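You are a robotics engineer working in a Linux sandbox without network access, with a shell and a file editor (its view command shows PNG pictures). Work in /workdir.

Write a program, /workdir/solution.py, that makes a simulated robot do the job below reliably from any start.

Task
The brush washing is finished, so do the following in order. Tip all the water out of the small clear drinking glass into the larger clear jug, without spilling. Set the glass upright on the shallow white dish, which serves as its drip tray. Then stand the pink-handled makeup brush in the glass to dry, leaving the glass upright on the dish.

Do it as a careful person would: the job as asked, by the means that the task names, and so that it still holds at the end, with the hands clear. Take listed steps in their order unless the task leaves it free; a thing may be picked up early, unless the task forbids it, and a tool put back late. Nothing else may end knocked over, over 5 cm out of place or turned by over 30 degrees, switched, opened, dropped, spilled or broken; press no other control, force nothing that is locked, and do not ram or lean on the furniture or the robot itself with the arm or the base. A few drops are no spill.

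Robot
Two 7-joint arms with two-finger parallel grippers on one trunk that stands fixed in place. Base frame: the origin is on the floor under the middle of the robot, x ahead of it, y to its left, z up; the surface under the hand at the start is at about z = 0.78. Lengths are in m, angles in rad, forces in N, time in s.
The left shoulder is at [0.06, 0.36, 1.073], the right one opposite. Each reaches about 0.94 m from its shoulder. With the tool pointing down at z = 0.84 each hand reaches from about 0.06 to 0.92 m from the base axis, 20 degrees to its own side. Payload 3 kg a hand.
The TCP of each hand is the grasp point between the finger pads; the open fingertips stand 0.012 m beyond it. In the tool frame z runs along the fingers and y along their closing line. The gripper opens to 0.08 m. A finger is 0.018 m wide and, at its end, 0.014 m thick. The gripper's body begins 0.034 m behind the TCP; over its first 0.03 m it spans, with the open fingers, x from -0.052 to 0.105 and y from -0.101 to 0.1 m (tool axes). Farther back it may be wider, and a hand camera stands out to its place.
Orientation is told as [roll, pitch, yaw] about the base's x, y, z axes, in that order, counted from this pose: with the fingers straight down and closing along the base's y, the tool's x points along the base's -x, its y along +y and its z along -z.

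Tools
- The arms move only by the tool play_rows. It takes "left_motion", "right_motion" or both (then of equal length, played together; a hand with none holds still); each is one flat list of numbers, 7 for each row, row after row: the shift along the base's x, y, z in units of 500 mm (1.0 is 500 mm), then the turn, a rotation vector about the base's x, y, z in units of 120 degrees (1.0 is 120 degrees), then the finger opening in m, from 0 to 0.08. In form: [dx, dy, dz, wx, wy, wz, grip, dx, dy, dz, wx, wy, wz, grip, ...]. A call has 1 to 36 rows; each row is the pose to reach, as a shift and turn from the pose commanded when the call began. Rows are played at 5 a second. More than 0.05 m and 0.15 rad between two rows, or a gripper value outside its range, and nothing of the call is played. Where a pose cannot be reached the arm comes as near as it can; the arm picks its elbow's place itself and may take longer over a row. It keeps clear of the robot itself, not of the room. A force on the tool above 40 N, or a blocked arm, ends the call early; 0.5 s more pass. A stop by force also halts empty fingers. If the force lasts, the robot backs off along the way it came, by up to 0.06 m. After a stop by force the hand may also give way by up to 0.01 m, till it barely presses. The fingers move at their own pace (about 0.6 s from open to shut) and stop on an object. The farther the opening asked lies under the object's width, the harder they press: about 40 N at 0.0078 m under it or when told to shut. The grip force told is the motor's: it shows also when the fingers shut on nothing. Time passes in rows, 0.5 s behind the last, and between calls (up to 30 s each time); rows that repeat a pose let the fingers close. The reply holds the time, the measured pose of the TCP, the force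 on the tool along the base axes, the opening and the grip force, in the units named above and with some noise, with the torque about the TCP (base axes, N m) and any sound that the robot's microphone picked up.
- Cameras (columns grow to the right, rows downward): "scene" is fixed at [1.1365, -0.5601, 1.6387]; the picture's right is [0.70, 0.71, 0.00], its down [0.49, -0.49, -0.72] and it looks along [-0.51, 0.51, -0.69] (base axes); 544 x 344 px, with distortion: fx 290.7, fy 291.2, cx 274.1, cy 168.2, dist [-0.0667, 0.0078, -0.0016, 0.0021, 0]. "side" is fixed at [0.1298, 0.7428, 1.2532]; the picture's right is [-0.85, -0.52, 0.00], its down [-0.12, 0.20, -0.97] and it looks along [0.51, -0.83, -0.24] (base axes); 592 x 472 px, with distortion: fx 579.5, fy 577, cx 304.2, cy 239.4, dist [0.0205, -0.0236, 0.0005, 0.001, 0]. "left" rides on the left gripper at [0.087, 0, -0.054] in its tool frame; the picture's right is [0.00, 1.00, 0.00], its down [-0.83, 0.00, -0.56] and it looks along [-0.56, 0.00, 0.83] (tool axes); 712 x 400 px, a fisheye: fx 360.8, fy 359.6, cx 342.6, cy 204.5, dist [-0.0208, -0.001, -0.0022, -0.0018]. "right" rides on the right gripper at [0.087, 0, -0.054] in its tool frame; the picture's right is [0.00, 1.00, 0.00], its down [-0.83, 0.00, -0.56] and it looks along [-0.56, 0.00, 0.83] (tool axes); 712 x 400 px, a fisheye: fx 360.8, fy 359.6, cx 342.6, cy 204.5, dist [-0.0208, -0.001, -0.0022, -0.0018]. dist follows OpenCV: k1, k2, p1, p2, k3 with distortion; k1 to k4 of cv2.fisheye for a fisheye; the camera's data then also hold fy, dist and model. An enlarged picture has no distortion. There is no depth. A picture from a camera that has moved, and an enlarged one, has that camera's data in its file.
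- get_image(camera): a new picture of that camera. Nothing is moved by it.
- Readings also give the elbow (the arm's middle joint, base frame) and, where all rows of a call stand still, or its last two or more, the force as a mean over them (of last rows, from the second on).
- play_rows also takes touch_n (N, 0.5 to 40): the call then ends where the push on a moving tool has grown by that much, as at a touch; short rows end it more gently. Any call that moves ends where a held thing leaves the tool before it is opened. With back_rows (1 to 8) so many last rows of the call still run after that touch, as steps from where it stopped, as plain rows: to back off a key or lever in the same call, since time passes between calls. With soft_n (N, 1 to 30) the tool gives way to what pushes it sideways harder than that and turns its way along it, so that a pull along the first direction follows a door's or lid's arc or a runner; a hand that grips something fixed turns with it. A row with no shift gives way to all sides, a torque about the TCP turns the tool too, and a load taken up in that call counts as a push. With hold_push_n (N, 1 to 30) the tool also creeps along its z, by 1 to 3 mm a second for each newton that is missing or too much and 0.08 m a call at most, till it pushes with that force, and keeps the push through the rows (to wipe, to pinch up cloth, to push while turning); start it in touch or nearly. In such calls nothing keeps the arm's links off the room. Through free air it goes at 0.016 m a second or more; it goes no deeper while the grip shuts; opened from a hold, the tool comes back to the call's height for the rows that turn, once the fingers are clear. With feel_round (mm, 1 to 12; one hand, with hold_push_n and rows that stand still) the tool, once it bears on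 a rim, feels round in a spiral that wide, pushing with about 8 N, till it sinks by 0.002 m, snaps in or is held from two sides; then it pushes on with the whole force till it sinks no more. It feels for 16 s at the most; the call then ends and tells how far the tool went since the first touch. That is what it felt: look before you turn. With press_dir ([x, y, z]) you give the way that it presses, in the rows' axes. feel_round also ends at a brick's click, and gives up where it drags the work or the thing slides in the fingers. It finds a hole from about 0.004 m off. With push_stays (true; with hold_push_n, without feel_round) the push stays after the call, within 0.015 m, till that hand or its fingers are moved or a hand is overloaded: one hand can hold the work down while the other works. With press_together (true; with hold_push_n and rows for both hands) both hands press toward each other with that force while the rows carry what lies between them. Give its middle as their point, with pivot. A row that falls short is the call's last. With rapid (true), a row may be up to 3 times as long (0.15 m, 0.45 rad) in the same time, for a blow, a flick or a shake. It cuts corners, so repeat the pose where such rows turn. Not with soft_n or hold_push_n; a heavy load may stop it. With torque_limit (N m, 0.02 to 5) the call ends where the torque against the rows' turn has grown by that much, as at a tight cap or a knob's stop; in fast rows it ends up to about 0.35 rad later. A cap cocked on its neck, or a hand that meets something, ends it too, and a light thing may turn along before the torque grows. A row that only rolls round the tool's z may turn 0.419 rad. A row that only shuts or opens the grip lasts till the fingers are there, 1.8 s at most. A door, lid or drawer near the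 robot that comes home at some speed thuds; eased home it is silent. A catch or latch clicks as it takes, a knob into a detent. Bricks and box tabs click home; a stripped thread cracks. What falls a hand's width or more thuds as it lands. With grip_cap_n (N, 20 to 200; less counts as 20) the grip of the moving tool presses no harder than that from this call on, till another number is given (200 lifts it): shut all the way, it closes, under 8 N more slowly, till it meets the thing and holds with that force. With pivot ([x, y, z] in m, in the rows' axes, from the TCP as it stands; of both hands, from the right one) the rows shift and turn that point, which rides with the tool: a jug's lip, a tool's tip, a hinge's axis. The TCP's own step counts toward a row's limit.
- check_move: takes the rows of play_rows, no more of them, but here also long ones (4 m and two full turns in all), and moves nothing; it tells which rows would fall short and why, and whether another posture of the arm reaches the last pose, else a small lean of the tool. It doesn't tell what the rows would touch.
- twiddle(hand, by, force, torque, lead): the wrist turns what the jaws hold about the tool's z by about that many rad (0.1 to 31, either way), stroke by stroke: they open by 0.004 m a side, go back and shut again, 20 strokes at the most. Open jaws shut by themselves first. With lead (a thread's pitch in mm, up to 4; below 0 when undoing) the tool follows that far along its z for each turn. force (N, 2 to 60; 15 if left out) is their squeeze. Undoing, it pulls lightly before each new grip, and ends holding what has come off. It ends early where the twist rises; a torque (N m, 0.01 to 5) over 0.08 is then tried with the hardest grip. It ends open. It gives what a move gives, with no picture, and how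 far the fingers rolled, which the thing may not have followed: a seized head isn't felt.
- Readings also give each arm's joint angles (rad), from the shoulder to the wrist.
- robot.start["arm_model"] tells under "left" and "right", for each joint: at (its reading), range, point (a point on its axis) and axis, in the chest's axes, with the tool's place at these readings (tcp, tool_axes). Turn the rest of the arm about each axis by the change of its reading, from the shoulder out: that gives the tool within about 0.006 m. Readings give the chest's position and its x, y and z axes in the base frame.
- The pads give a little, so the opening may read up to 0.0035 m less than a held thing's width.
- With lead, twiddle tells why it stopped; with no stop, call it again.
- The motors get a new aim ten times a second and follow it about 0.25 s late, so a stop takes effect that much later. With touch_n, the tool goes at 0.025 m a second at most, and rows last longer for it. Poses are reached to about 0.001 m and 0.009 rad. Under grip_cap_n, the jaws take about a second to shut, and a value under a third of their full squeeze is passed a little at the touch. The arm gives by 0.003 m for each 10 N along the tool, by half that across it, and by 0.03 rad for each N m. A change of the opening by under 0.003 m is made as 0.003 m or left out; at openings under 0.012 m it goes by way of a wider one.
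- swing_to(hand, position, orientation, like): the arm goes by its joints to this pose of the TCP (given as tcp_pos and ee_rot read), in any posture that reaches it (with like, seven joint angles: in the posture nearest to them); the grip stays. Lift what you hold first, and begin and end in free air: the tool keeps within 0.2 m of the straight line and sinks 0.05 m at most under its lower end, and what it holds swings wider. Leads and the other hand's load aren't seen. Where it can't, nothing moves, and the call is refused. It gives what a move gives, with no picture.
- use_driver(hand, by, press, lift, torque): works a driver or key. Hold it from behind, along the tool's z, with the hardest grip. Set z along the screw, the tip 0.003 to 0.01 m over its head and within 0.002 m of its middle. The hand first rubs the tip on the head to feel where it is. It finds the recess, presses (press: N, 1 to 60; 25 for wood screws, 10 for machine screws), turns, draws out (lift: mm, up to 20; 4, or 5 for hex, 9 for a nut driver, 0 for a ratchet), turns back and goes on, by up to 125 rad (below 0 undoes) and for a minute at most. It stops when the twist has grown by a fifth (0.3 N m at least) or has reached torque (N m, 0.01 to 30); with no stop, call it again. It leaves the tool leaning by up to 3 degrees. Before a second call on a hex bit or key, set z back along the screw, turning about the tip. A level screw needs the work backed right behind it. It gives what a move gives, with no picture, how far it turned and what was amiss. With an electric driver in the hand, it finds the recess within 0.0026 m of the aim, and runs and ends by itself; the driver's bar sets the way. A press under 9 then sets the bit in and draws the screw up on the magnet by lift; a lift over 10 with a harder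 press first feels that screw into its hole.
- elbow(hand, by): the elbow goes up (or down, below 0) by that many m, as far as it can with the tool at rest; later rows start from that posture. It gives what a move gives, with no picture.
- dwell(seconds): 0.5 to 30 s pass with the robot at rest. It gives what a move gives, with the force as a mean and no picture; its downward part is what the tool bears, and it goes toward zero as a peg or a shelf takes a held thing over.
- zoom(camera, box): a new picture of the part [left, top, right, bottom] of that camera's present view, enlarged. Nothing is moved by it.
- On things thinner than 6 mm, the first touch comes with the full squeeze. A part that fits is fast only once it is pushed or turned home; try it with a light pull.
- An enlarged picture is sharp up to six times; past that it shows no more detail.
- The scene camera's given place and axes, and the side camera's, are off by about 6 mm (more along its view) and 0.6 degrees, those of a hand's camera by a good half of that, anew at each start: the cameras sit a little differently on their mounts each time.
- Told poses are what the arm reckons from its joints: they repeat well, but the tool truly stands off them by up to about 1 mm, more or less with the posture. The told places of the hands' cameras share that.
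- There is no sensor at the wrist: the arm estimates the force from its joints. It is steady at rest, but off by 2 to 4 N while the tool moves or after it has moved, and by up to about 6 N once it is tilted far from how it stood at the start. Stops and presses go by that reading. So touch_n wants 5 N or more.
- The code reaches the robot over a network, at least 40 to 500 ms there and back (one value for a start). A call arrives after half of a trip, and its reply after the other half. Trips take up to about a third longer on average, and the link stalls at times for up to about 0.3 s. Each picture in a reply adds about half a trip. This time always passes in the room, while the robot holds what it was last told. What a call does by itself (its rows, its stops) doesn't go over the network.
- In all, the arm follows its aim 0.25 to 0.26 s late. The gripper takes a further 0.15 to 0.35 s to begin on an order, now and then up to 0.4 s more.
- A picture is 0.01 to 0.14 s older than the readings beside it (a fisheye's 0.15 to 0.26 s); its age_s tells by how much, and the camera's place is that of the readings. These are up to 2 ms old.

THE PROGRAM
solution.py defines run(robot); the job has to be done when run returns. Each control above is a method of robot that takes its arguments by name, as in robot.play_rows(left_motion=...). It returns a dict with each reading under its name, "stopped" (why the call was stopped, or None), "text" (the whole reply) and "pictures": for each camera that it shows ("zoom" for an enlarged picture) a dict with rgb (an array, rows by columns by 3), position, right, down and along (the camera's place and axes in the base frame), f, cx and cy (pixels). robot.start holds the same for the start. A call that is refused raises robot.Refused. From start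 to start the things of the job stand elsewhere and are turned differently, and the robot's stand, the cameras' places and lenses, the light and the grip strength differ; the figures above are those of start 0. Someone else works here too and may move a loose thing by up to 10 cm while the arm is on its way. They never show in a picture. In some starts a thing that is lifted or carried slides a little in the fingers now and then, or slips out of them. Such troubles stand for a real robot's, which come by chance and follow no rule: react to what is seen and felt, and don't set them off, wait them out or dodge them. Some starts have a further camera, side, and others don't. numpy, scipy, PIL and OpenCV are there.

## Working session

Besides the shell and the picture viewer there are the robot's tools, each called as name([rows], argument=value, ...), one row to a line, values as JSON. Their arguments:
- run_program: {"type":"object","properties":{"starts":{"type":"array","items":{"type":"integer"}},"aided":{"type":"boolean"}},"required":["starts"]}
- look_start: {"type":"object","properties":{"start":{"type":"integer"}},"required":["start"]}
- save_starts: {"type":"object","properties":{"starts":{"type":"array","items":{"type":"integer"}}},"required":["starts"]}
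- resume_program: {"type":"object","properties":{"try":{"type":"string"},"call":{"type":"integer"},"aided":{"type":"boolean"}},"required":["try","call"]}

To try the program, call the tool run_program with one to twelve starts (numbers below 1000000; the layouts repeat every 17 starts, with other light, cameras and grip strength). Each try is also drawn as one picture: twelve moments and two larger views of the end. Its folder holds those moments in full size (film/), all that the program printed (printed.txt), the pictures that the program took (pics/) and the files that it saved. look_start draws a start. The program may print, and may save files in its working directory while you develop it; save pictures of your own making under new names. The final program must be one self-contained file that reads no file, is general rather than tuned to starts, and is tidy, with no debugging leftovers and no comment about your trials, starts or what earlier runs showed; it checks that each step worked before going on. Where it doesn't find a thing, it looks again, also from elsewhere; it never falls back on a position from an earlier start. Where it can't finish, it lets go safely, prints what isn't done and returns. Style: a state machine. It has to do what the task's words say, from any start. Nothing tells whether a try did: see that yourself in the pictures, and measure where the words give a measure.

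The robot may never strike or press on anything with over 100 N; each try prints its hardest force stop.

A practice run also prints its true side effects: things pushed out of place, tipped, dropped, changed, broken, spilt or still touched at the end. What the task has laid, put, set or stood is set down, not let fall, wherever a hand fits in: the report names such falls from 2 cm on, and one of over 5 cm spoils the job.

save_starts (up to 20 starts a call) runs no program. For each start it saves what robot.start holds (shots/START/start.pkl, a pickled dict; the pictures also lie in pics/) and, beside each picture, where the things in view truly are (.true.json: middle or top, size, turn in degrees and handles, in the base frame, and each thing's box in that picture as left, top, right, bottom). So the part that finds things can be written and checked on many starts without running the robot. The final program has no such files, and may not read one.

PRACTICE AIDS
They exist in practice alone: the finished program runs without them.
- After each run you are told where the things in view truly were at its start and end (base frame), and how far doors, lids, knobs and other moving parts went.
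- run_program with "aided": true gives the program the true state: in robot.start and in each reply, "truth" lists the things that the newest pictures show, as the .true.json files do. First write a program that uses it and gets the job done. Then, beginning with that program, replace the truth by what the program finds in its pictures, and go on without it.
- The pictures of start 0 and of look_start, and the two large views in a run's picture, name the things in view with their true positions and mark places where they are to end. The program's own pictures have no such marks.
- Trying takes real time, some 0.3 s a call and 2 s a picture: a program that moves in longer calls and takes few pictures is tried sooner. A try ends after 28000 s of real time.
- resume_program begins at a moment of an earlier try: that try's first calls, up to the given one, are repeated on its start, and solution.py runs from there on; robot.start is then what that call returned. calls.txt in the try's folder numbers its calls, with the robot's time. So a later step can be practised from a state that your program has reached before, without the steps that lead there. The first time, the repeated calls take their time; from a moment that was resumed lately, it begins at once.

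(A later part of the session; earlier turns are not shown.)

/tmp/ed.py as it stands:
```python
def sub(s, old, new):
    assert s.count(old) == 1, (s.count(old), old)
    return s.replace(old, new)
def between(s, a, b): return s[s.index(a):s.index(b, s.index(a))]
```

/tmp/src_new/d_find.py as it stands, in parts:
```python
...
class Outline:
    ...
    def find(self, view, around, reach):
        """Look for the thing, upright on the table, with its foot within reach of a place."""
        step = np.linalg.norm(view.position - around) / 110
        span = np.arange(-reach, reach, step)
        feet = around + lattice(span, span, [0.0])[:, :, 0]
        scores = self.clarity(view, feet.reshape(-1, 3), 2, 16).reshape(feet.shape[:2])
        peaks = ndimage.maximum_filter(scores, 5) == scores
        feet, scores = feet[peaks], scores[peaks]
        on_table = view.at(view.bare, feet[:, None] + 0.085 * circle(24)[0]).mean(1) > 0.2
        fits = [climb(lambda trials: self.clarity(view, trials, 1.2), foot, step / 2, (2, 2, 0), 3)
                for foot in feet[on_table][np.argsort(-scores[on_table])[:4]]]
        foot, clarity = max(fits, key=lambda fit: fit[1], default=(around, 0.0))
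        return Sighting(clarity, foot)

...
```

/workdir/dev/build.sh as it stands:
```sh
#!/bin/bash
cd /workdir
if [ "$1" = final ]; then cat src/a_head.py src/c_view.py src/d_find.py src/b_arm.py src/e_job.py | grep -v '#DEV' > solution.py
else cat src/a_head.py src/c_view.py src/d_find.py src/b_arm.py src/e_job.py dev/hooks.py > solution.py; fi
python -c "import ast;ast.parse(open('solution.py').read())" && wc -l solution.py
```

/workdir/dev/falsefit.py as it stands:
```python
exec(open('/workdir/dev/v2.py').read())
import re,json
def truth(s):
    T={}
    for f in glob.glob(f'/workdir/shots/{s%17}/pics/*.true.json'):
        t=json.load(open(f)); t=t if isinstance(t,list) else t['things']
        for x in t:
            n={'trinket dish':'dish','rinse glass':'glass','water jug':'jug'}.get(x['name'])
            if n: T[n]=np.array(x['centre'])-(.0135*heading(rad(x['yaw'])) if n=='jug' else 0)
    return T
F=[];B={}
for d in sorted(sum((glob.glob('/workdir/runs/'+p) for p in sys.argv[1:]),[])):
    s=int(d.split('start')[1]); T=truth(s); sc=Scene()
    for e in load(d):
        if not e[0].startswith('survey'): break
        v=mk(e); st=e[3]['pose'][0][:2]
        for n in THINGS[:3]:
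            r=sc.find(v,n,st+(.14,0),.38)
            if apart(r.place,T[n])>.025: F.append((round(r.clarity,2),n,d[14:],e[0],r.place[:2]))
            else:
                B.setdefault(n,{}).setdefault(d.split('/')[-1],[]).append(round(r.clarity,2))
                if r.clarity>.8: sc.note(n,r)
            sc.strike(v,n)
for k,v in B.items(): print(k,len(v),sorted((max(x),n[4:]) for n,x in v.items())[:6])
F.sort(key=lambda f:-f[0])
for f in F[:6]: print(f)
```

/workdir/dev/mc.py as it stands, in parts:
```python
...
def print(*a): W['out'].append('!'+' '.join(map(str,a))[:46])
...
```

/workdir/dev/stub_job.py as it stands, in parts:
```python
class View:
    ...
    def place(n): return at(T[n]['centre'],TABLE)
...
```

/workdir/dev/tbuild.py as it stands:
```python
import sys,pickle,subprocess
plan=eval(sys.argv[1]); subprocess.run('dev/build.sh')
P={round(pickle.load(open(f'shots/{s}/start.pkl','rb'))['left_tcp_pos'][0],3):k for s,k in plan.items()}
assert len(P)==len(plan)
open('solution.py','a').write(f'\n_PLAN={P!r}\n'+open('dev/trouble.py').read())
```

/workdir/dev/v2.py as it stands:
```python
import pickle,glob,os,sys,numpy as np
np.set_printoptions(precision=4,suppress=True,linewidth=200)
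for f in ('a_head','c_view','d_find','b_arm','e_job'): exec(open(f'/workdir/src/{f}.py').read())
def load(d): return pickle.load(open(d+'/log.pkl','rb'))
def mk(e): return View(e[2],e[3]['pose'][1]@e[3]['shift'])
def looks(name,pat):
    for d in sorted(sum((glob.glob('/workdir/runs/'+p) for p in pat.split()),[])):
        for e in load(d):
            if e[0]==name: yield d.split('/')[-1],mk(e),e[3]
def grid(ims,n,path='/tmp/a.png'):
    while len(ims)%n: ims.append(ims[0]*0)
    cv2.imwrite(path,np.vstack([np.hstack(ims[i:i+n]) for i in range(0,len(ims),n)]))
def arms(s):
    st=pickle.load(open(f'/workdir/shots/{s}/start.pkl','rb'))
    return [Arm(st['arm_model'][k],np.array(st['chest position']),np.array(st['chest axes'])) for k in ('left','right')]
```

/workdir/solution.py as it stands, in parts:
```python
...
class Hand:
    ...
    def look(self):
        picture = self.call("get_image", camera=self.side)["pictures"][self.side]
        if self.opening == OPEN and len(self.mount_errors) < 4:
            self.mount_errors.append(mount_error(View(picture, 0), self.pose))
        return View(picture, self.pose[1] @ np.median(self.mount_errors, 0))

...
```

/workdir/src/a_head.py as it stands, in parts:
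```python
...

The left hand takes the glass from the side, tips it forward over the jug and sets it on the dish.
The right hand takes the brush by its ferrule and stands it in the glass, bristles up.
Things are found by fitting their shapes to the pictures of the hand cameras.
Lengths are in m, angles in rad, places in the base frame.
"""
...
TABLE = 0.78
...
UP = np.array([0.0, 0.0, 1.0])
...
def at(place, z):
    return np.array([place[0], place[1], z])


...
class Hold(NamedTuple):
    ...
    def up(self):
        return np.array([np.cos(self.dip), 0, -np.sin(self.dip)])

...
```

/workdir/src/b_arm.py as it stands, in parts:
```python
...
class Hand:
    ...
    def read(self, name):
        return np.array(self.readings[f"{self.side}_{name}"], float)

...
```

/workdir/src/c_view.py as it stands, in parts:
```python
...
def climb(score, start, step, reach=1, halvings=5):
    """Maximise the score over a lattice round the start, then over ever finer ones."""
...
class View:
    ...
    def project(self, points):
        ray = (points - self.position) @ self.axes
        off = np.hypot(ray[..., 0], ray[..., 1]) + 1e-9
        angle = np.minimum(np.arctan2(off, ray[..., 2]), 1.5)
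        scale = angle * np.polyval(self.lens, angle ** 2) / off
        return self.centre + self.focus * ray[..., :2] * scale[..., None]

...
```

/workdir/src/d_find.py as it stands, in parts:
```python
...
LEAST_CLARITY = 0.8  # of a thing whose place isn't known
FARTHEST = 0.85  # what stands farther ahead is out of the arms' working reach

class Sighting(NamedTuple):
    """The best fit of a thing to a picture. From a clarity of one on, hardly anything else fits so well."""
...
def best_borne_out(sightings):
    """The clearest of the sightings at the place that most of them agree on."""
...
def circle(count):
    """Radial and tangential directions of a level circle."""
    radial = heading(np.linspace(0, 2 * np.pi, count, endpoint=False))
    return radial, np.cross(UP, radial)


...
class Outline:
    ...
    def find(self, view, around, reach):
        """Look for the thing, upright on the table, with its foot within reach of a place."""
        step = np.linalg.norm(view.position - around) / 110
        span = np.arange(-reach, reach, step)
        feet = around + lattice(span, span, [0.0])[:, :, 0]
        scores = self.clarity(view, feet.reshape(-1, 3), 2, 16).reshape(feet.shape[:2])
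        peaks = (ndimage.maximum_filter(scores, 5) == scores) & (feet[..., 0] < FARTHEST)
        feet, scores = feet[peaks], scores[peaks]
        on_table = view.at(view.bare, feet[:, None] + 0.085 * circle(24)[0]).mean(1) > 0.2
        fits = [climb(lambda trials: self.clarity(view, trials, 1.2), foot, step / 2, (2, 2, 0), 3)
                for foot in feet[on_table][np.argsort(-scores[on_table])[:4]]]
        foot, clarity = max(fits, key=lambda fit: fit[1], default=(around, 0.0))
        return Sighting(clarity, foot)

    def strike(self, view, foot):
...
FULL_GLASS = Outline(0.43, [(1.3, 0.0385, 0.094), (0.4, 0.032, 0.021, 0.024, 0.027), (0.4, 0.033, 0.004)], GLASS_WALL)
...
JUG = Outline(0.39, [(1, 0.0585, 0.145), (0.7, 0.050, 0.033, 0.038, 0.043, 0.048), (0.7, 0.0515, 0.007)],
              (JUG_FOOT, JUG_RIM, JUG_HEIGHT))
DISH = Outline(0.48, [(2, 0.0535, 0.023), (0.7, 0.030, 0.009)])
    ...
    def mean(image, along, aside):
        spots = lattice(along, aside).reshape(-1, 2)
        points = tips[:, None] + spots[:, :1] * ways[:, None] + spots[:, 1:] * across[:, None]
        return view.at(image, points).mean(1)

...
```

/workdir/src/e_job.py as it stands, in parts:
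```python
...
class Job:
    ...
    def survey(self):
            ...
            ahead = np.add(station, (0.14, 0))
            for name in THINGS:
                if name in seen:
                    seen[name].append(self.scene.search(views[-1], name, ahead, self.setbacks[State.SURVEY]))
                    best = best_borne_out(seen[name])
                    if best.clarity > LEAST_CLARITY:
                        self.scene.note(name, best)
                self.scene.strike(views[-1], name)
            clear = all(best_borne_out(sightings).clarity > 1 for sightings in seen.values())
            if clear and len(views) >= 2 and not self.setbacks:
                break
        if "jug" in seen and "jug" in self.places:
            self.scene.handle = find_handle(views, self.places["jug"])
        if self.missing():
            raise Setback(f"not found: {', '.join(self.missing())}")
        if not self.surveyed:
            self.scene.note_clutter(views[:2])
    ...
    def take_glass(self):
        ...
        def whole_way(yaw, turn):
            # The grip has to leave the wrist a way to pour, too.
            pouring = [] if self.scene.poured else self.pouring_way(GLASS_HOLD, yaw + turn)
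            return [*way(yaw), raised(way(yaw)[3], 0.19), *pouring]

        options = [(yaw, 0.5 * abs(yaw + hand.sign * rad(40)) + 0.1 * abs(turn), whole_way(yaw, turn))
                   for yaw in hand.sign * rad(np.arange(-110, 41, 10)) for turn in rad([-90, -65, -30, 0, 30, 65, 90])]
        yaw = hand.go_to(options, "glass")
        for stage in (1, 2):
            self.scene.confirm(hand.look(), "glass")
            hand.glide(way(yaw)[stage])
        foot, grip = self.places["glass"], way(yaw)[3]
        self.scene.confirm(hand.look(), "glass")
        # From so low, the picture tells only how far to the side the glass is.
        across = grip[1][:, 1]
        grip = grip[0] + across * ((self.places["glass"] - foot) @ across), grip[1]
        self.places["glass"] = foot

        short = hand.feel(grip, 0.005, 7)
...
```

```bash
cd /workdir; cat > /tmp/e5.py <<'E'
import sys; sys.path.insert(0,'/tmp')
from ed import *
s=open('src/d_find.py').read()
s=sub(s,'''        on_table = view.at(view.bare, feet[:, None] + 0.085 * circle(24)[0]).mean(1) > 0.2
        fits = [climb(lambda trials: self.clarity(view, trials, 1.2), foot, step / 2, (2, 2, 0), 3)
                for foot in feet[on_table][np.argsort(-scores[on_table])[:4]]]
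        foot, clarity = max(fits, key=lambda fit: fit[1], default=(around, 0.0))
        return Sighting(clarity, foot)
''','''        likely = self.plausible(view, feet)
        fits = [climb(lambda trials: self.clarity(view, trials, 1.2), foot, step / 2, (2, 2, 0), 3)
                for foot in feet[likely][np.argsort(-scores[likely])[:4]]]
        foot, clarity = max(fits, key=lambda fit: fit[1], default=(around, 0.0))
        return Sighting(clarity, foot)

    def plausible(self, view, feet):
        """Whether at each place something colourless stands on the table, within the arms' reach."""
        radial, (_, radius, height) = circle(24)[0], self.rings[0]
        colourless = view.at(view.chroma, feet[:, None] + 0.85 * radius * radial + height * UP).mean(1) < 0.35
        on_table = view.at(view.bare, feet[:, None] + 0.085 * radial).mean(1) > 0.2
        return colourless & on_table & (feet[:, 0] < FARTHEST)
''')
s=sub(s,'''        peaks = (ndimage.maximum_filter(scores, 5) == scores) & (feet[..., 0] < FARTHEST)
''','''        peaks = ndimage.maximum_filter(scores, 5) == scores
''')
open('src/d_find.py','w').write(s)
s=open('src/e_job.py').read()
s=sub(s,"best_borne_out(sightings).clarity > 1 for","best_borne_out(sightings).clarity > 1.1 for")
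open('src/e_job.py','w').write(s)
E
python /tmp/e5.py; export OMP_NUM_THREADS=1 OPENBLAS_NUM_THREADS=1; cat > /tmp/chroma.py <<'E'
exec(open('/workdir/dev/v2.py').read())
import collections
C=collections.defaultdict(list); radial=circle(24)[0]
def val(v,o,p):
    _,r,h=o.rings[0]; return float(v.at(v.chroma,(at(p,TABLE)+.85*r*radial+h*UP)[None]).mean())
for d in sorted(glob.glob('/workdir/runs/023_*')+glob.glob('/workdir/runs/027_*')+glob.glob('/workdir/runs/020_*')):
    L=load(d); 
    for e in L:
        P=e[3]['places'] if not e[0].startswith('survey') else [x for x in L if not x[0].startswith('survey')][0][3]['places'] if e[0][-1]=='1' else {}
        if not P: continue
        v=mk(e)
        for n,o in (('jug',JUG),('dish',DISH),('glass',FULL_GLASS)):
            if n in P and P[n][0]<.85: C[n].append((round(val(v,o,P[n]),2),d[14:],e[0]))
        if d.endswith('t9') and e[0]=='survey_L1': C['jar'].append((round(val(v,DISH,(.807,.3)),2),))
for k,v in C.items(): print(k,len(v),sorted(v)[::-1][:7])
E
timeout 500 python /tmp/chroma.py
```

```text
jug 506 [(0.09, '020_start14', 'take_glass_L2'), (0.08, '027_start14', 'take_glass_L2'), (0.08, '027_start14', 'check_R1'), (0.07, '027_start2', 'pass_glass_L2'), (0.07, '027_start14', 'set_glass_R3'), (0.07, '027_start14', 'set_glass_R2'), (0.07, '027_start14', 'set_glass_R1')]
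dish 506 [(0.08, '023_start112', 'check_R1'), (0.07, '027_start16', 'check_R1'), (0.07, '027_start16', 'check_L1'), (0.07, '023_start105', 'check_R1'), (0.06, '027_start16', 'take_glass_L4'), (0.06, '027_start16', 'take_glass_L2'), (0.06, '027_start16', 'stand_brush_L3')]
glass 326 [(0.09, '027_start16', 'check_L1'), (0.08, '023_start118', 'check_L1'), (0.08, '020_start5', 'survey_R1'), (0.08, '020_start1', 'check_R1'), (0.07, '027_start14', 'check_R1'), (0.07, '023_start118', 'check_R1'), (0.07, '023_start112', 'take_glass_L3')]
jar 2 [(0.04,), (0.04,)]
```

```bash
cd /workdir; python - <<'E'
exec(open('/workdir/dev/v2.py').read())
L=load('runs/027_start9'); ims=[]
for n in ('survey_L1','survey_L3'):
    e=[e for e in L if e[0]==n][0]; v=mk(e); im=cv2.resize(e[2]['rgb'],None,fx=4,fy=4,interpolation=cv2.INTER_CUBIC)
    r=DISH.find(v,np.array([.807,.3,.78]),.02); print(r)
    for rad_,z in ((.0535,.023),(.03,.009)):
        for x in v.project(r.place+rad_*circle(24)[0]+z*UP): cv2.circle(im,tuple(np.round(x*4+1.5).astype(int).tolist()),2,(255,0,0),-1)
    c=np.round(v.project(r.place)*4).astype(int); ims.append(im[c[1]-200:c[1]+200,c[0]-200:c[0]+200,::-1])
grid(ims,2)
E
```

```text
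Sighting(clarity=0.8823954604530695, place=array([0.8097, 0.3031, 0.78  ]), way=None)
Sighting(clarity=1.017547227649108, place=array([0.8084, 0.2944, 0.78  ]), way=None)
```

View /tmp/a.png

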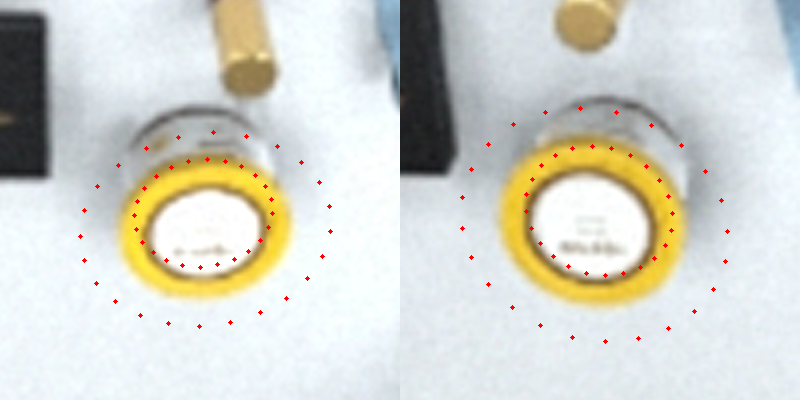

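```bash
cd /workdir; export OMP_NUM_THREADS=1 OPENBLAS_NUM_THREADS=1; sed -i 's/+.85\*r\*radial/+np.r_[.4*radial,.55*radial,.7*radial]*r/' /tmp/chroma.py; sed -i "s/if d.endswith('t9') and e\[0\]=='survey_L1'/if d.endswith('t9') and e[0]=='survey_L1'/" /tmp/chroma.py; timeout 500 python /tmp/chroma.py
```

```text
jug 506 [(0.1, '027_start14', 'set_glass_L2'), (0.1, '020_start14', 'set_glass_L2'), (0.08, '023_start117', 'stand_brush_L2'), (0.07, '027_start14', 'set_glass_R3'), (0.07, '027_start14', 'set_glass_R2'), (0.07, '027_start14', 'set_glass_R1'), (0.07, '027_start14', 'set_glass_L1')]
dish 506 [(0.08, '023_start113', 'take_glass_L3'), (0.08, '023_start112', 'check_R1'), (0.07, '027_start16', 'check_R1'), (0.07, '023_start118', 'check_R1'), (0.07, '023_start105', 'check_R1'), (0.07, '023_start102', 'check_R1'), (0.07, '020_start9', 'check_R1')]
glass 326 [(0.11, '023_start118', 'check_L1'), (0.11, '023_start112', 'check_R1'), (0.11, '023_start105', 'check_L1'), (0.11, '020_start5', 'check_R1'), (0.11, '020_start1', 'check_R1'), (0.1, '027_start4', 'check_R1'), (0.1, '027_start4', 'check_L1')]
jar 2 [(0.55,), (0.54,)]
```

```bash
cd /workdir; cat > /tmp/e6.py <<'E'
import sys; sys.path.insert(0,'/tmp')
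from ed import *
s=open('src/d_find.py').read()
s=sub(s,'''        colourless = view.at(view.chroma, feet[:, None] + 0.85 * radius * radial + height * UP).mean(1) < 0.35
''','''        mouth = radius * np.r_[0.4 * radial, 0.55 * radial, 0.7 * radial] + height * UP
        colourless = view.at(view.chroma, feet[:, None] + mouth).mean(1) < 0.3
''')
open('src/d_find.py','w').write(s)
E
python /tmp/e6.py; export OMP_NUM_THREADS=1 OPENBLAS_NUM_THREADS=1; timeout 500 python dev/falsefit.py '027_*' '023_*'; python dev/tbuild.py "{9:'all lostset lostcheck', 26:'glass jug dish brush', 43:'drop lostdish', 11:'glass jug dish brush drop'}"
```

```text
jug 16 [(1.27, 'start118'), (1.3, 'start2'), (1.31, 'start102'), (1.31, 'start112'), (1.35, 'start110'), (1.35, 'start113')]
glass 16 [(0.99, 'start113'), (1.04, 'start118'), (1.1, 'start102'), (1.1, 'start112'), (1.11, 'start16'), (1.12, 'start105')]
dish 16 [(1.26, 'start114'), (1.33, 'start102'), (1.34, 'start2'), (1.37, 'start16'), (1.38, 'start112'), (1.39, 'start110')]
(0.85, 'dish', '027_start9', 'survey_L3', array([0.5221, 0.4577]))
(0.84, 'dish', '023_start109', 'survey_L1', array([0.5764, 0.3249]))
(0.83, 'jug', '027_start14', 'survey_R4', array([ 0.6114, -0.158 ]))
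(0.83, 'dish', '027_start4', 'survey_L3', array([0.739 , 0.4702]))
(0.82, 'jug', '027_start14', 'survey_L2', array([ 0.6091, -0.1167]))
(0.78, 'dish', '027_start14', 'survey_L3', array([0.7709, 0.308 ]))
1446 solution.py
```

run_program(starts=[9,26,43,11], aided=true)

```text
start 9: the program ran to its end; ended at 203 s after 115 calls; force stops 0; side effects: none; picture: runs/028_start9/film.png
truly, at the start (base frame, m): rinse glass middle [0.518, 0.459, 0.828], turned 106.0 degrees; water jug middle [0.359, 0.127, 0.852], turned -177.0 degrees; trinket dish middle [0.353, -0.261, 0.792], turned 88.0 degrees; makeup brush middle [0.313, -0.427, 0.796], turned -80.0 degrees; polish cap middle [0.58, 0.12, 0.821], turned 90.0 degrees; makeup brush middle [0.64, -0.03, 0.796], turned 176.0 degrees; polish cap middle [0.67, 0.1, 0.821], turned 110.0 degrees
truly, at the end (base frame, m): rinse glass middle [0.356, -0.261, 0.836], turned 139.0 degrees; water jug middle [0.359, 0.127, 0.852], turned -177.0 degrees; trinket dish middle [0.355, -0.261, 0.792], turned 86.0 degrees; makeup brush middle [0.353, -0.249, 0.87], turned 103.0 degrees; polish cap middle [0.58, 0.12, 0.821], turned 90.0 degrees; right table drawer middle [0.469, -0.53, 0.671], slid to 0.0 (shut 0.0, open 0.33); makeup brush middle [0.64, -0.03, 0.796], turned 176.0 degrees
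truly, parts that move: soap pump slides from 0 (shut) to 13 (open) mm: -0 at the start, -0 to -0 on the way, -0 at the end; glass cleaner trigger turns from 0 (shut) to 20 (open) degrees: -0 at the start, -0 to -0 on the way, -0 at the end; swivel mirror turns from 0 (shut) to 15 (open) degrees: 0 at the start, 0 to 0 on the way, 0 at the end; right table drawer slides from 0 (shut) to 330 (open) mm: 0 at the start, 0 to 0 on the way, 0 at the end; powder compact lid turns from 0 (shut) to 115 (open) degrees: -0 at the start, -0 to -0 on the way, -0 at the end; middle table drawer slides from 0 (shut) to 330 (open) mm: 0 at the start, 0 to 0 on the way, 0 at the end
SET_GLASS: test: set
CHECK: test: check
Done: the water is in the jug, the glass on the dish and the brush in the glass.

start 26: the program ran to its end; ended at 213 s after 99 calls; force stops 0; side effects: none; picture: runs/028_start26/film.png
truly, at the start (base frame, m): rinse glass middle [0.518, 0.459, 0.828], turned 106.0 degrees; water jug middle [0.359, 0.127, 0.852], turned -177.0 degrees; trinket dish middle [0.353, -0.261, 0.792], turned 88.0 degrees; makeup brush middle [0.313, -0.427, 0.796], turned -80.0 degrees; soap pump middle [0.883, -0.055, 0.943], slid to -0.0 (shut 0.0, open 0.013); makeup brush middle [0.64, -0.03, 0.796], turned 176.0 degrees; polish cap middle [0.58, 0.12, 0.821], turned 90.0 degrees; polish cap middle [0.67, 0.1, 0.821], turned 110.0 degrees; lipstick cap middle [0.59, 0.28, 0.83], turned 90.0 degrees; red flat shoe middle [0.73, -0.142, 0.813], turned -90.0 degrees; nail polish middle [0.58, 0.12, 0.805], turned 90.0 degrees; nail polish middle [0.67, 0.1, 0.805], turned 110.0 degrees
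truly, at the end (base frame, m): rinse glass middle [0.355, -0.262, 0.836], turned 135.0 degrees; water jug middle [0.359, 0.127, 0.852], turned -177.0 degrees; trinket dish middle [0.355, -0.262, 0.792], turned 87.0 degrees; makeup brush middle [0.354, -0.25, 0.87], turned 100.0 degrees; polish cap middle [0.58, 0.12, 0.821], turned 90.0 degrees; right table drawer middle [0.469, -0.53, 0.671], slid to 0.0 (shut 0.0, open 0.33)
truly, parts that move: soap pump slides from 0 (shut) to 13 (open) mm: -0 at the start, -0 to -0 on the way, -0 at the end; right table drawer slides from 0 (shut) to 330 (open) mm: 0 at the start, 0 to 0 on the way, 0 at the end; left table drawer slides from 0 (shut) to 330 (open) mm: 0 at the start, 0 to 0 on the way, 0 at the end; glass cleaner trigger turns from 0 (shut) to 20 (open) degrees: -0 at the start, -0 to -0 on the way, -0 at the end; middle table drawer slides from 0 (shut) to 330 (open) mm: 0 at the start, 0 to 0 on the way, 0 at the end; powder compact lid turns from 0 (shut) to 115 (open) degrees: -0 at the start, -0 to -0 on the way, -0 at the end; swivel mirror turns from 0 (shut) to 15 (open) degrees: 0 at the start, 0 to 0 on the way, 0 at the end
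TAKE_GLASS: the glass is not where it was seen
POUR: the jug is not where it was seen
SET_GLASS: the dish is not where it was seen
TAKE_BRUSH: the right arm has no free way
Done: the water is in the jug, the glass on the dish and the brush in the glass.

start 43: the program ran to its end; ended at 221 s after 123 calls; force stops 0; side effects: none; picture: runs/028_start43/film.png
truly, at the start (base frame, m): rinse glass middle [0.518, 0.459, 0.828], turned 106.0 degrees; water jug middle [0.359, 0.127, 0.852], turned -177.0 degrees; trinket dish middle [0.353, -0.261, 0.792], turned 88.0 degrees; makeup brush middle [0.313, -0.427, 0.796], turned -80.0 degrees
truly, at the end (base frame, m): rinse glass middle [0.354, -0.265, 0.836], turned 145.0 degrees; water jug middle [0.359, 0.127, 0.852], turned -177.0 degrees; trinket dish middle [0.353, -0.264, 0.792], turned 92.0 degrees; makeup brush middle [0.342, -0.248, 0.867], turned 96.0 degrees; polish cap middle [0.58, 0.12, 0.821], turned 90.0 degrees; right table drawer middle [0.469, -0.53, 0.671], slid to 0.0 (shut 0.0, open 0.33)
truly, parts that move: right table drawer slides from 0 (shut) to 330 (open) mm: 0 at the start, 0 to 0 on the way, 0 at the end; glass cleaner trigger turns from 0 (shut) to 20 (open) degrees: -0 at the start, -0 to -0 on the way, -0 at the end; left table drawer slides from 0 (shut) to 330 (open) mm: 0 at the start, 0 to 0 on the way, 0 at the end; middle table drawer slides from 0 (shut) to 330 (open) mm: 0 at the start, 0 to 0 on the way, 0 at the end; powder compact lid turns from 0 (shut) to 115 (open) degrees: -0 at the start, -0 to -0 on the way, -0 at the end; soap pump slides from 0 (shut) to 13 (open) mm: -0 at the start, -0 to -0 on the way, -0 at the end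; swivel mirror turns from 0 (shut) to 15 (open) degrees: 0 at the start, 0 to 0 on the way, 0 at the end
SET_GLASS: test: dish lost
TAKE_BRUSH: the held thing left the tool
The right hand has lost its load.
Done: the water is in the jug, the glass on the dish and the brush in the glass.

start 11: the program ran to its end; ended at 226 s after 126 calls; force stops 0; side effects: none; picture: runs/028_start11/film.png
truly, at the start (base frame, m): rinse glass middle [0.757, 0.242, 0.828], turned 143.0 degrees; water jug middle [0.643, 0.064, 0.852], turned 176.0 degrees; trinket dish middle [0.614, -0.178, 0.792], turned -31.0 degrees; makeup brush middle [0.683, -0.367, 0.796], turned 80.0 degrees
truly, at the end (base frame, m): rinse glass middle [0.616, -0.178, 0.836], turned 169.0 degrees; water jug middle [0.643, 0.064, 0.852], turned 176.0 degrees; trinket dish middle [0.615, -0.178, 0.792], turned -31.0 degrees; makeup brush middle [0.624, -0.168, 0.87], turned 64.0 degrees; polish cap middle [0.83, 0.12, 0.821], turned 90.0 degrees; nail polish middle [0.83, 0.12, 0.805], turned 90.0 degrees; right table drawer middle [0.719, -0.53, 0.671], slid to 0.0 (shut 0.0, open 0.33); makeup brush middle [0.89, -0.03, 0.796], turned 176.0 degrees
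truly, parts that move: powder compact lid turns from 0 (shut) to 115 (open) degrees: -0 at the start, -0 to -0 on the way, -0 at the end; middle table drawer slides from 0 (shut) to 330 (open) mm: 0 at the start, 0 to 0 on the way, 0 at the end; right table drawer slides from 0 (shut) to 330 (open) mm: 0 at the start, 0 to 0 on the way, 0 at the end
TAKE_GLASS: the glass is not where it was seen
POUR: the jug is not where it was seen
SET_GLASS: the dish is not where it was seen
TAKE_BRUSH: the brush is not where it was seen
TAKE_BRUSH: the held thing left the tool
The right hand has lost its load.
Done: the water is in the jug, the glass on the dish and the brush in the glass.
```

```bash
cd /workdir; python - <<'E'
import sys; sys.path.insert(0,'/tmp')
from ed import *
s=open('src/d_find.py').read()
s=sub(s,"FARTHEST = 0.85","FARTHEST = 0.86")
open('src/d_find.py','w').write(s)
s=open('src/a_head.py').read()
s=sub(s,between(s,'The left hand takes','Lengths are in m'),'''The hand nearer to the glass takes it from the side, tips it over the jug and sets it on the dish;
if the dish is out of its reach, it sets the glass down on the way for the other hand to take on.
The hand nearer to the brush takes it by its ferrule and stands it in the glass, bristles up.
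Things are found by fitting their shapes to the pictures of the hand cameras.
''')
open('src/a_head.py','w').write(s)
E
dev/build.sh final; python - <<'E'
import ast,re,collections
src=open('/workdir/solution.py').read(); t=ast.parse(src)
words=collections.Counter(re.findall(r'[A-Za-z_]\w*',src))
names=set()
for n in ast.walk(t):
    if isinstance(n,(ast.FunctionDef,ast.ClassDef)): names.add(n.name)
    elif isinstance(n,ast.Name) and isinstance(n.ctx,ast.Store): names.add(n.id)
    elif isinstance(n,ast.Attribute) and isinstance(n.ctx,ast.Store): names.add(n.attr)
    elif isinstance(n,ast.alias): names.add(n.asname or n.name)
    elif isinstance(n,ast.arg): names.add(n.arg)
print('once:',[n for n in names if words[n]==1])
for f in ast.walk(t):
    if isinstance(f,ast.FunctionDef):
        st={n.id for n in ast.walk(f) if isinstance(n,ast.Name) and isinstance(n.ctx,ast.Store)}|{a.arg for a in f.args.args}
        ld={n.id for n in ast.walk(f) if isinstance(n,ast.Name) and isinstance(n.ctx,ast.Load)}
        if st-ld-{'_','self'}: print(f.name,st-ld-{'_'})
print([ (i+1,len(l)) for i,l in enumerate(src.split('\n')) if len(l)>120])
print(re.findall(r'open\(|pickle|truth|DEV|TODO',src))
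E
sed -n '/^# What is known of the table/,/def take_glass/p' solution.py
```

```text
1389 solution.py
once: ['lay_brush_back', 'take_brush', 'give_up', 'recover', 'stand_brush', 'set_glass', 'survey', 'take_glass', 'pass_glass']
stand_brush {'stage'}
[]
[]
# What is known of the table
# ---------------------------------------------------------------------------------------------

THINGS = ("jug", "dish", "glass", "brush")
MOVED = 0.02  # a thing that is seen so far from its place calls for a new plan
CENTRED = 0.016  # so near to the middle of the dish, the glass stands on its floor


class Scene:
    """Where the things stand. A thing has no place while it is held or has yet to be found."""

    def __init__(self):
        self.places, self.last_places = {}, {}
        self.brush_way = self.handle = None
        self.clutter = np.zeros((0, 2))
        self.poured = self.brush_stood = False

    def over_dish(self, place, within):
        return "dish" in self.places and apart(place, self.places["dish"]) < within

    @property
    def glass_set(self):
        return self.poured and "glass" in self.places and self.over_dish(self.places["glass"], CENTRED)

    def outline(self, name):
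        return {"jug": JUG, "dish": DISH, "glass": EMPTY_GLASS if self.poured else FULL_GLASS}[name]

    def find(self, view, name, around, reach):
        if name == "brush":
            return find_lying_brush(view, around, reach)
        floor = DISH_FLOOR if name == "glass" and self.poured and self.over_dish(around, DISH_RIM) else 0
        return self.outline(name).find(view, at(around, TABLE + floor), reach)

    def search(self, view, name, ahead, misses):
        """Look for a missing thing. Others on the table are round too, so a round one is sought near its last place."""
        if name in self.last_places and name != "brush":
            return self.find(view, name, self.last_places[name], 0.15 + 0.06 * misses)
        return self.find(view, name, ahead, 0.38)

    def note(self, name, sighting):
        if name == "brush":
            self.brush_way = sighting.way
        if name == "jug" and (name not in self.places or apart(sighting.place, self.places[name]) > MOVED):
            self.handle = None
        self.places[name] = sighting.place

    def forget(self, *names):
        for name in names:
            if name in self.places:
                self.last_places[name] = self.places.pop(name)

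    def strike(self, view, name):
        if name in self.places and name != "brush":
            self.outline(name).strike(view, self.places[name])

    def follow(self, view, name):
        """The best fit of the thing at its place. Raises the alarm if it shows far more clearly beside it."""
        known = self.places[name]
        near, rival = (self.find(view, name, known, reach) for reach in (0.01, 0.13))
        fits = [fit for fit in (near, rival) if apart(fit.place, known) <= MOVED]
        here = max(fits, key=lambda fit: fit.clarity, default=Sighting())
        if rival.clarity > max(1, 1.25 * here.clarity) and apart(rival.place, known) < 0.14:
            self.note(name, rival)
            raise Setback(f"the {name} is not where it was seen")
        return here

    def confirm(self, view, *names, least=0.5):
        """Take the places of the named things anew from the picture; they have to be about where they were."""
        for name in THINGS:
            if name in names:
                sighting = self.follow(view, name)
                if sighting.clarity < least:
                    self.forget(name)
                    raise Setback(f"the {name} is not to be seen")
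                self.note(name, sighting)
            elif name == "jug":
                self.follow(view, name)
            self.strike(view, name)

    def confirm_glass_on_dish(self, view, least=0.5):
        """If the picture doesn't show the glass on the dish, both are to be looked for anew."""
        try:
            self.confirm(view, "dish", "glass", least=least)
            if not self.glass_set:
                raise Setback("the glass does not stand in the middle of the dish")
        except Setback:
            self.forget("dish", "glass")
            raise

    def along_brush(self):
        return [self.places["brush"] + along * self.brush_way for along in np.linspace(-0.04, 0.11, 6)]

    def note_clutter(self, views):
        """Note where other things stand; the things of the job aren't among them."""
        spots = find_clutter(views, min(place[0] for place in self.places.values()))
        own = [(self.places[name], 0.075) for name in ("jug", "dish", "glass")]
        self.clutter = clear_of(spots, own + [(place, 0.04) for place in self.along_brush()])

    def free_spots(self):
        """Places between the other things that have room for the glass."""
        places = np.array(list(self.places.values()))
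        (front, right, _), (back, left, _) = places.min(0), places.max(0) + 0.001
        spots = lattice(np.arange(front, back, 0.02), np.arange(right, left, 0.02), [TABLE]).reshape(-1, 3)
        taken = [(self.places["jug"], 0.15), (self.places["dish"], 0.13)]
        taken += [(place, 0.13) for place in self.along_brush()] + [(place, 0.1) for place in self.clutter]
        return clear_of(spots, taken)

    def posts(self, but=None):
        """Upright cylinders (x, y, radius, top) that the arms keep clear of."""
        places = {name: place for name, place in self.places.items() if name != but}
        posts = []
        if "glass" in places:
            height = BRUSH_LENGTH if self.brush_stood else GLASS_HEIGHT
            posts.append((*places["glass"][:2], GLASS_RIM, places["glass"][2] + height))
        if "jug" in places:
            top = TABLE + JUG_HEIGHT
            if self.handle is None:
                posts.append((*places["jug"][:2], JUG_HANDLE + 0.008, top))
            else:
                posts += [(*places["jug"][:2], JUG_RIM + 0.015, top), (*self.handle[:2], 0.02, top)]
        if "dish" in places:
            posts.append((*places["dish"][:2], DISH_RIM, TABLE + DISH_HEIGHT))
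        if "brush" in places:
            posts += [(*place[:2], 0.02, place[2] + 0.015) for place in self.along_brush()]
        return posts

    def clutter_near(self, poses):
        """Posts for the other things round the lowest of the poses, if the hand comes down among them."""
        lowest = min((pose[0] for pose in poses), key=lambda position: position[2])
        near = np.linalg.norm(self.clutter - lowest[:2], axis=1) < 0.28
        return [(*spot, 0.01, TABLE + 0.05) for spot in self.clutter[near]] if lowest[2] < TABLE + 0.2 else []


# ---------------------------------------------------------------------------------------------
# The job
# ---------------------------------------------------------------------------------------------

SURVEY_HEIGHT, FREE_HEIGHT = TABLE + 0.44, TABLE + 0.245
SURVEY_STATIONS = [(0.5, 0.24), (0.5, -0.24), (0.33, 0.24), (0.33, -0.24), (0.55, -0.02), (0.6, 0.4), (0.6, -0.4)]
GRIP_HEIGHT = 0.055
GLASS_HOLD = Hold(np.array([0.0055, 0, -GRIP_HEIGHT]) @ aim(0.0, rad(4.5)), rad(4.5), GLASS_HEIGHT, GLASS_RIM)
BRUSH_GRIP, BRUSH_OPENING = 0.114, 0.048  # the grip is on the ferrule, so far from the handle's tip
CAMERA_PLACE, CAMERA_SLANT = np.array([0.087, 0.0, -0.054]), rad(34)  # in the tool frame
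TILT_READY, TILT_DRAINED = rad(40), rad(112)
MOST_SETBACKS = 5  # in any one state


class State(Enum):
    SURVEY = auto()
    TAKE_GLASS = auto()
    POUR = auto()
    PASS_GLASS = auto()
    SET_GLASS = auto()
    TAKE_BRUSH = auto()
    STAND_BRUSH = auto()
    CHECK = auto()
    LAY_BRUSH_BACK = auto()
    RECOVER = auto()
    GIVE_UP = auto()
    END = auto()


def lookout(place, yaw):
    """Pose from which a hand that will come toward yaw sees the place from above."""
    return at(place, TABLE + 0.26) - 0.1 * heading(yaw), aim(yaw, rad(35))


def viewing(point, yaw, dip, distance):
    """Pose, with the fingers aimed so, that has the point in the middle of the hand's picture."""
    axes = aim(yaw, dip)
    return point - distance * aim(yaw, dip + CAMERA_SLANT)[:, 2] - axes @ CAMERA_PLACE, axes


class Job:
    """The state machine. Each state is a method that checks its own work and returns the next state."""

    def __init__(self, robot):
        self.scene = Scene()
        self.places = self.scene.places
        readings = dict(robot.start)
        self.left, self.right = (Hand(robot, side, readings, self.scene) for side in ("left", "right"))
        self.left.other, self.right.other = self.right, self.left
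        self.brush_hand = self.right
        self.setbacks = Counter()
        self.tippings = 0
        self.surveyed = self.glass_passed = False

    @property
    def glass_hand(self):
        return self.brush_hand.other

    def hand_near(self, place):
        return self.left if place[1] > 0 else self.right

    def run(self):
        state = State.SURVEY
        while state is not State.END:
            try:
                state = getattr(self, state.name.lower())()
            except Setback as setback:
                print(f"{state.name}: {setback}")
                self.setbacks[state] += 1
                state = State.RECOVER if self.setbacks[state] < MOST_SETBACKS else State.GIVE_UP

    def missing(self):
        settled = {"glass": self.glass_hand.hold, "brush": self.brush_hand.hold or self.scene.brush_stood}
        return [name for name in THINGS if name not in self.places and not settled.get(name)]

    def next_step(self):
        if self.brush_hand.hold and not self.scene.glass_set:
            return State.LAY_BRUSH_BACK
        if self.missing():
            return State.SURVEY
        if self.glass_hand.hold:
            return State.SET_GLASS if self.scene.poured else State.POUR
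        if self.scene.brush_stood:
            return State.CHECK
        if not self.scene.glass_set:
            return State.TAKE_GLASS
        return State.STAND_BRUSH if self.brush_hand.hold else State.TAKE_BRUSH

    def watch(self, hand, point, slope, distance):
        """Take the hand to where its camera looks down on the point from that arm's own side."""
        options = []
        for aside in rad(np.arange(-40, 41, 10)):
            yaw = aside - hand.sign * rad(80)
            for turned, dip in ((yaw, slope), (yaw + np.pi, np.pi - slope)):
                options.append((yaw, abs(aside), [viewing(point, turned, dip - CAMERA_SLANT, distance)]))
        hand.go_to(options)

    def watch_dish(self):
        self.watch(self.brush_hand, self.places["dish"], rad(54), 0.445)

    def watch_glass(self, hand):
        self.watch(hand, self.places["glass"] + 0.11 * UP, rad(38), 0.42)

    def step_aside(self, hand):
        """Take the hand out of the other one's way and view."""
        hand.go_to([(None, 0, [raised(lookout((x, 0.42 * hand.sign), 0.0), 0.1)]) for x in (0.6, 0.65, 0.7)])

    def survey(self):
        """Look down from one station after another: till all is seen clearly, or from all after a setback."""
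        seen = {name: [] for name in self.missing()}
        if self.glass_hand.hold and self.scene.poured:
            self.step_aside(self.glass_hand)
        views = []
        for station in SURVEY_STATIONS:
            hand = self.hand_near(station)
            options = [(None, 0, [(at(station, SURVEY_HEIGHT), aim(np.pi, rad(80)))])]
            if hand.hold or hand.weigh(options).room < 0:
                continue
            hand.go_to(options)
            views.append(hand.look())
            ahead = np.add(station, (0.14, 0))
            for name in THINGS:
                if name in seen:
                    seen[name].append(self.scene.search(views[-1], name, ahead, self.setbacks[State.SURVEY]))
                    best = best_borne_out(seen[name])
                    if best.clarity > LEAST_CLARITY:
                        self.scene.note(name, best)
                self.scene.strike(views[-1], name)
            clear = all(best_borne_out(sightings).clarity > 1.1 for sightings in seen.values())
            if clear and len(views) >= 2 and not self.setbacks:
                break
        if "jug" in seen and "jug" in self.places:
            self.scene.handle = find_handle(views, self.places["jug"])
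        if self.missing():
            raise Setback(f"not found: {', '.join(self.missing())}")
        if not self.surveyed:
            self.scene.note_clutter(views[:2])
            self.brush_hand = self.hand_near(self.places["glass"]).other
            self.surveyed = True
        return self.next_step()

    def take_glass(self):
```

```bash
cd /workdir; python - <<'E'
import sys; sys.path.insert(0,'/tmp')
from ed import *
s=open('src/e_job.py').read()
s=sub(s,'''        for stage in (1, 2):
            view = watcher.look()
''','''        for _ in range(2):  # on arrival, and again with the handle's tip over the glass
            view = watcher.look()
''')
s=sub(s,'''"""Look for a missing thing. Others on the table are round too, so a round one is sought near its last place."""''','''"""Look for a missing thing; for a round one near its last place, since other things are round too."""''')
open('src/e_job.py','w').write(s)
E
dev/build.sh final; md5sum solution.py
```

```text
1389 solution.py
80d6a4d165744ce8d46cb5099acc3996  solution.py
```

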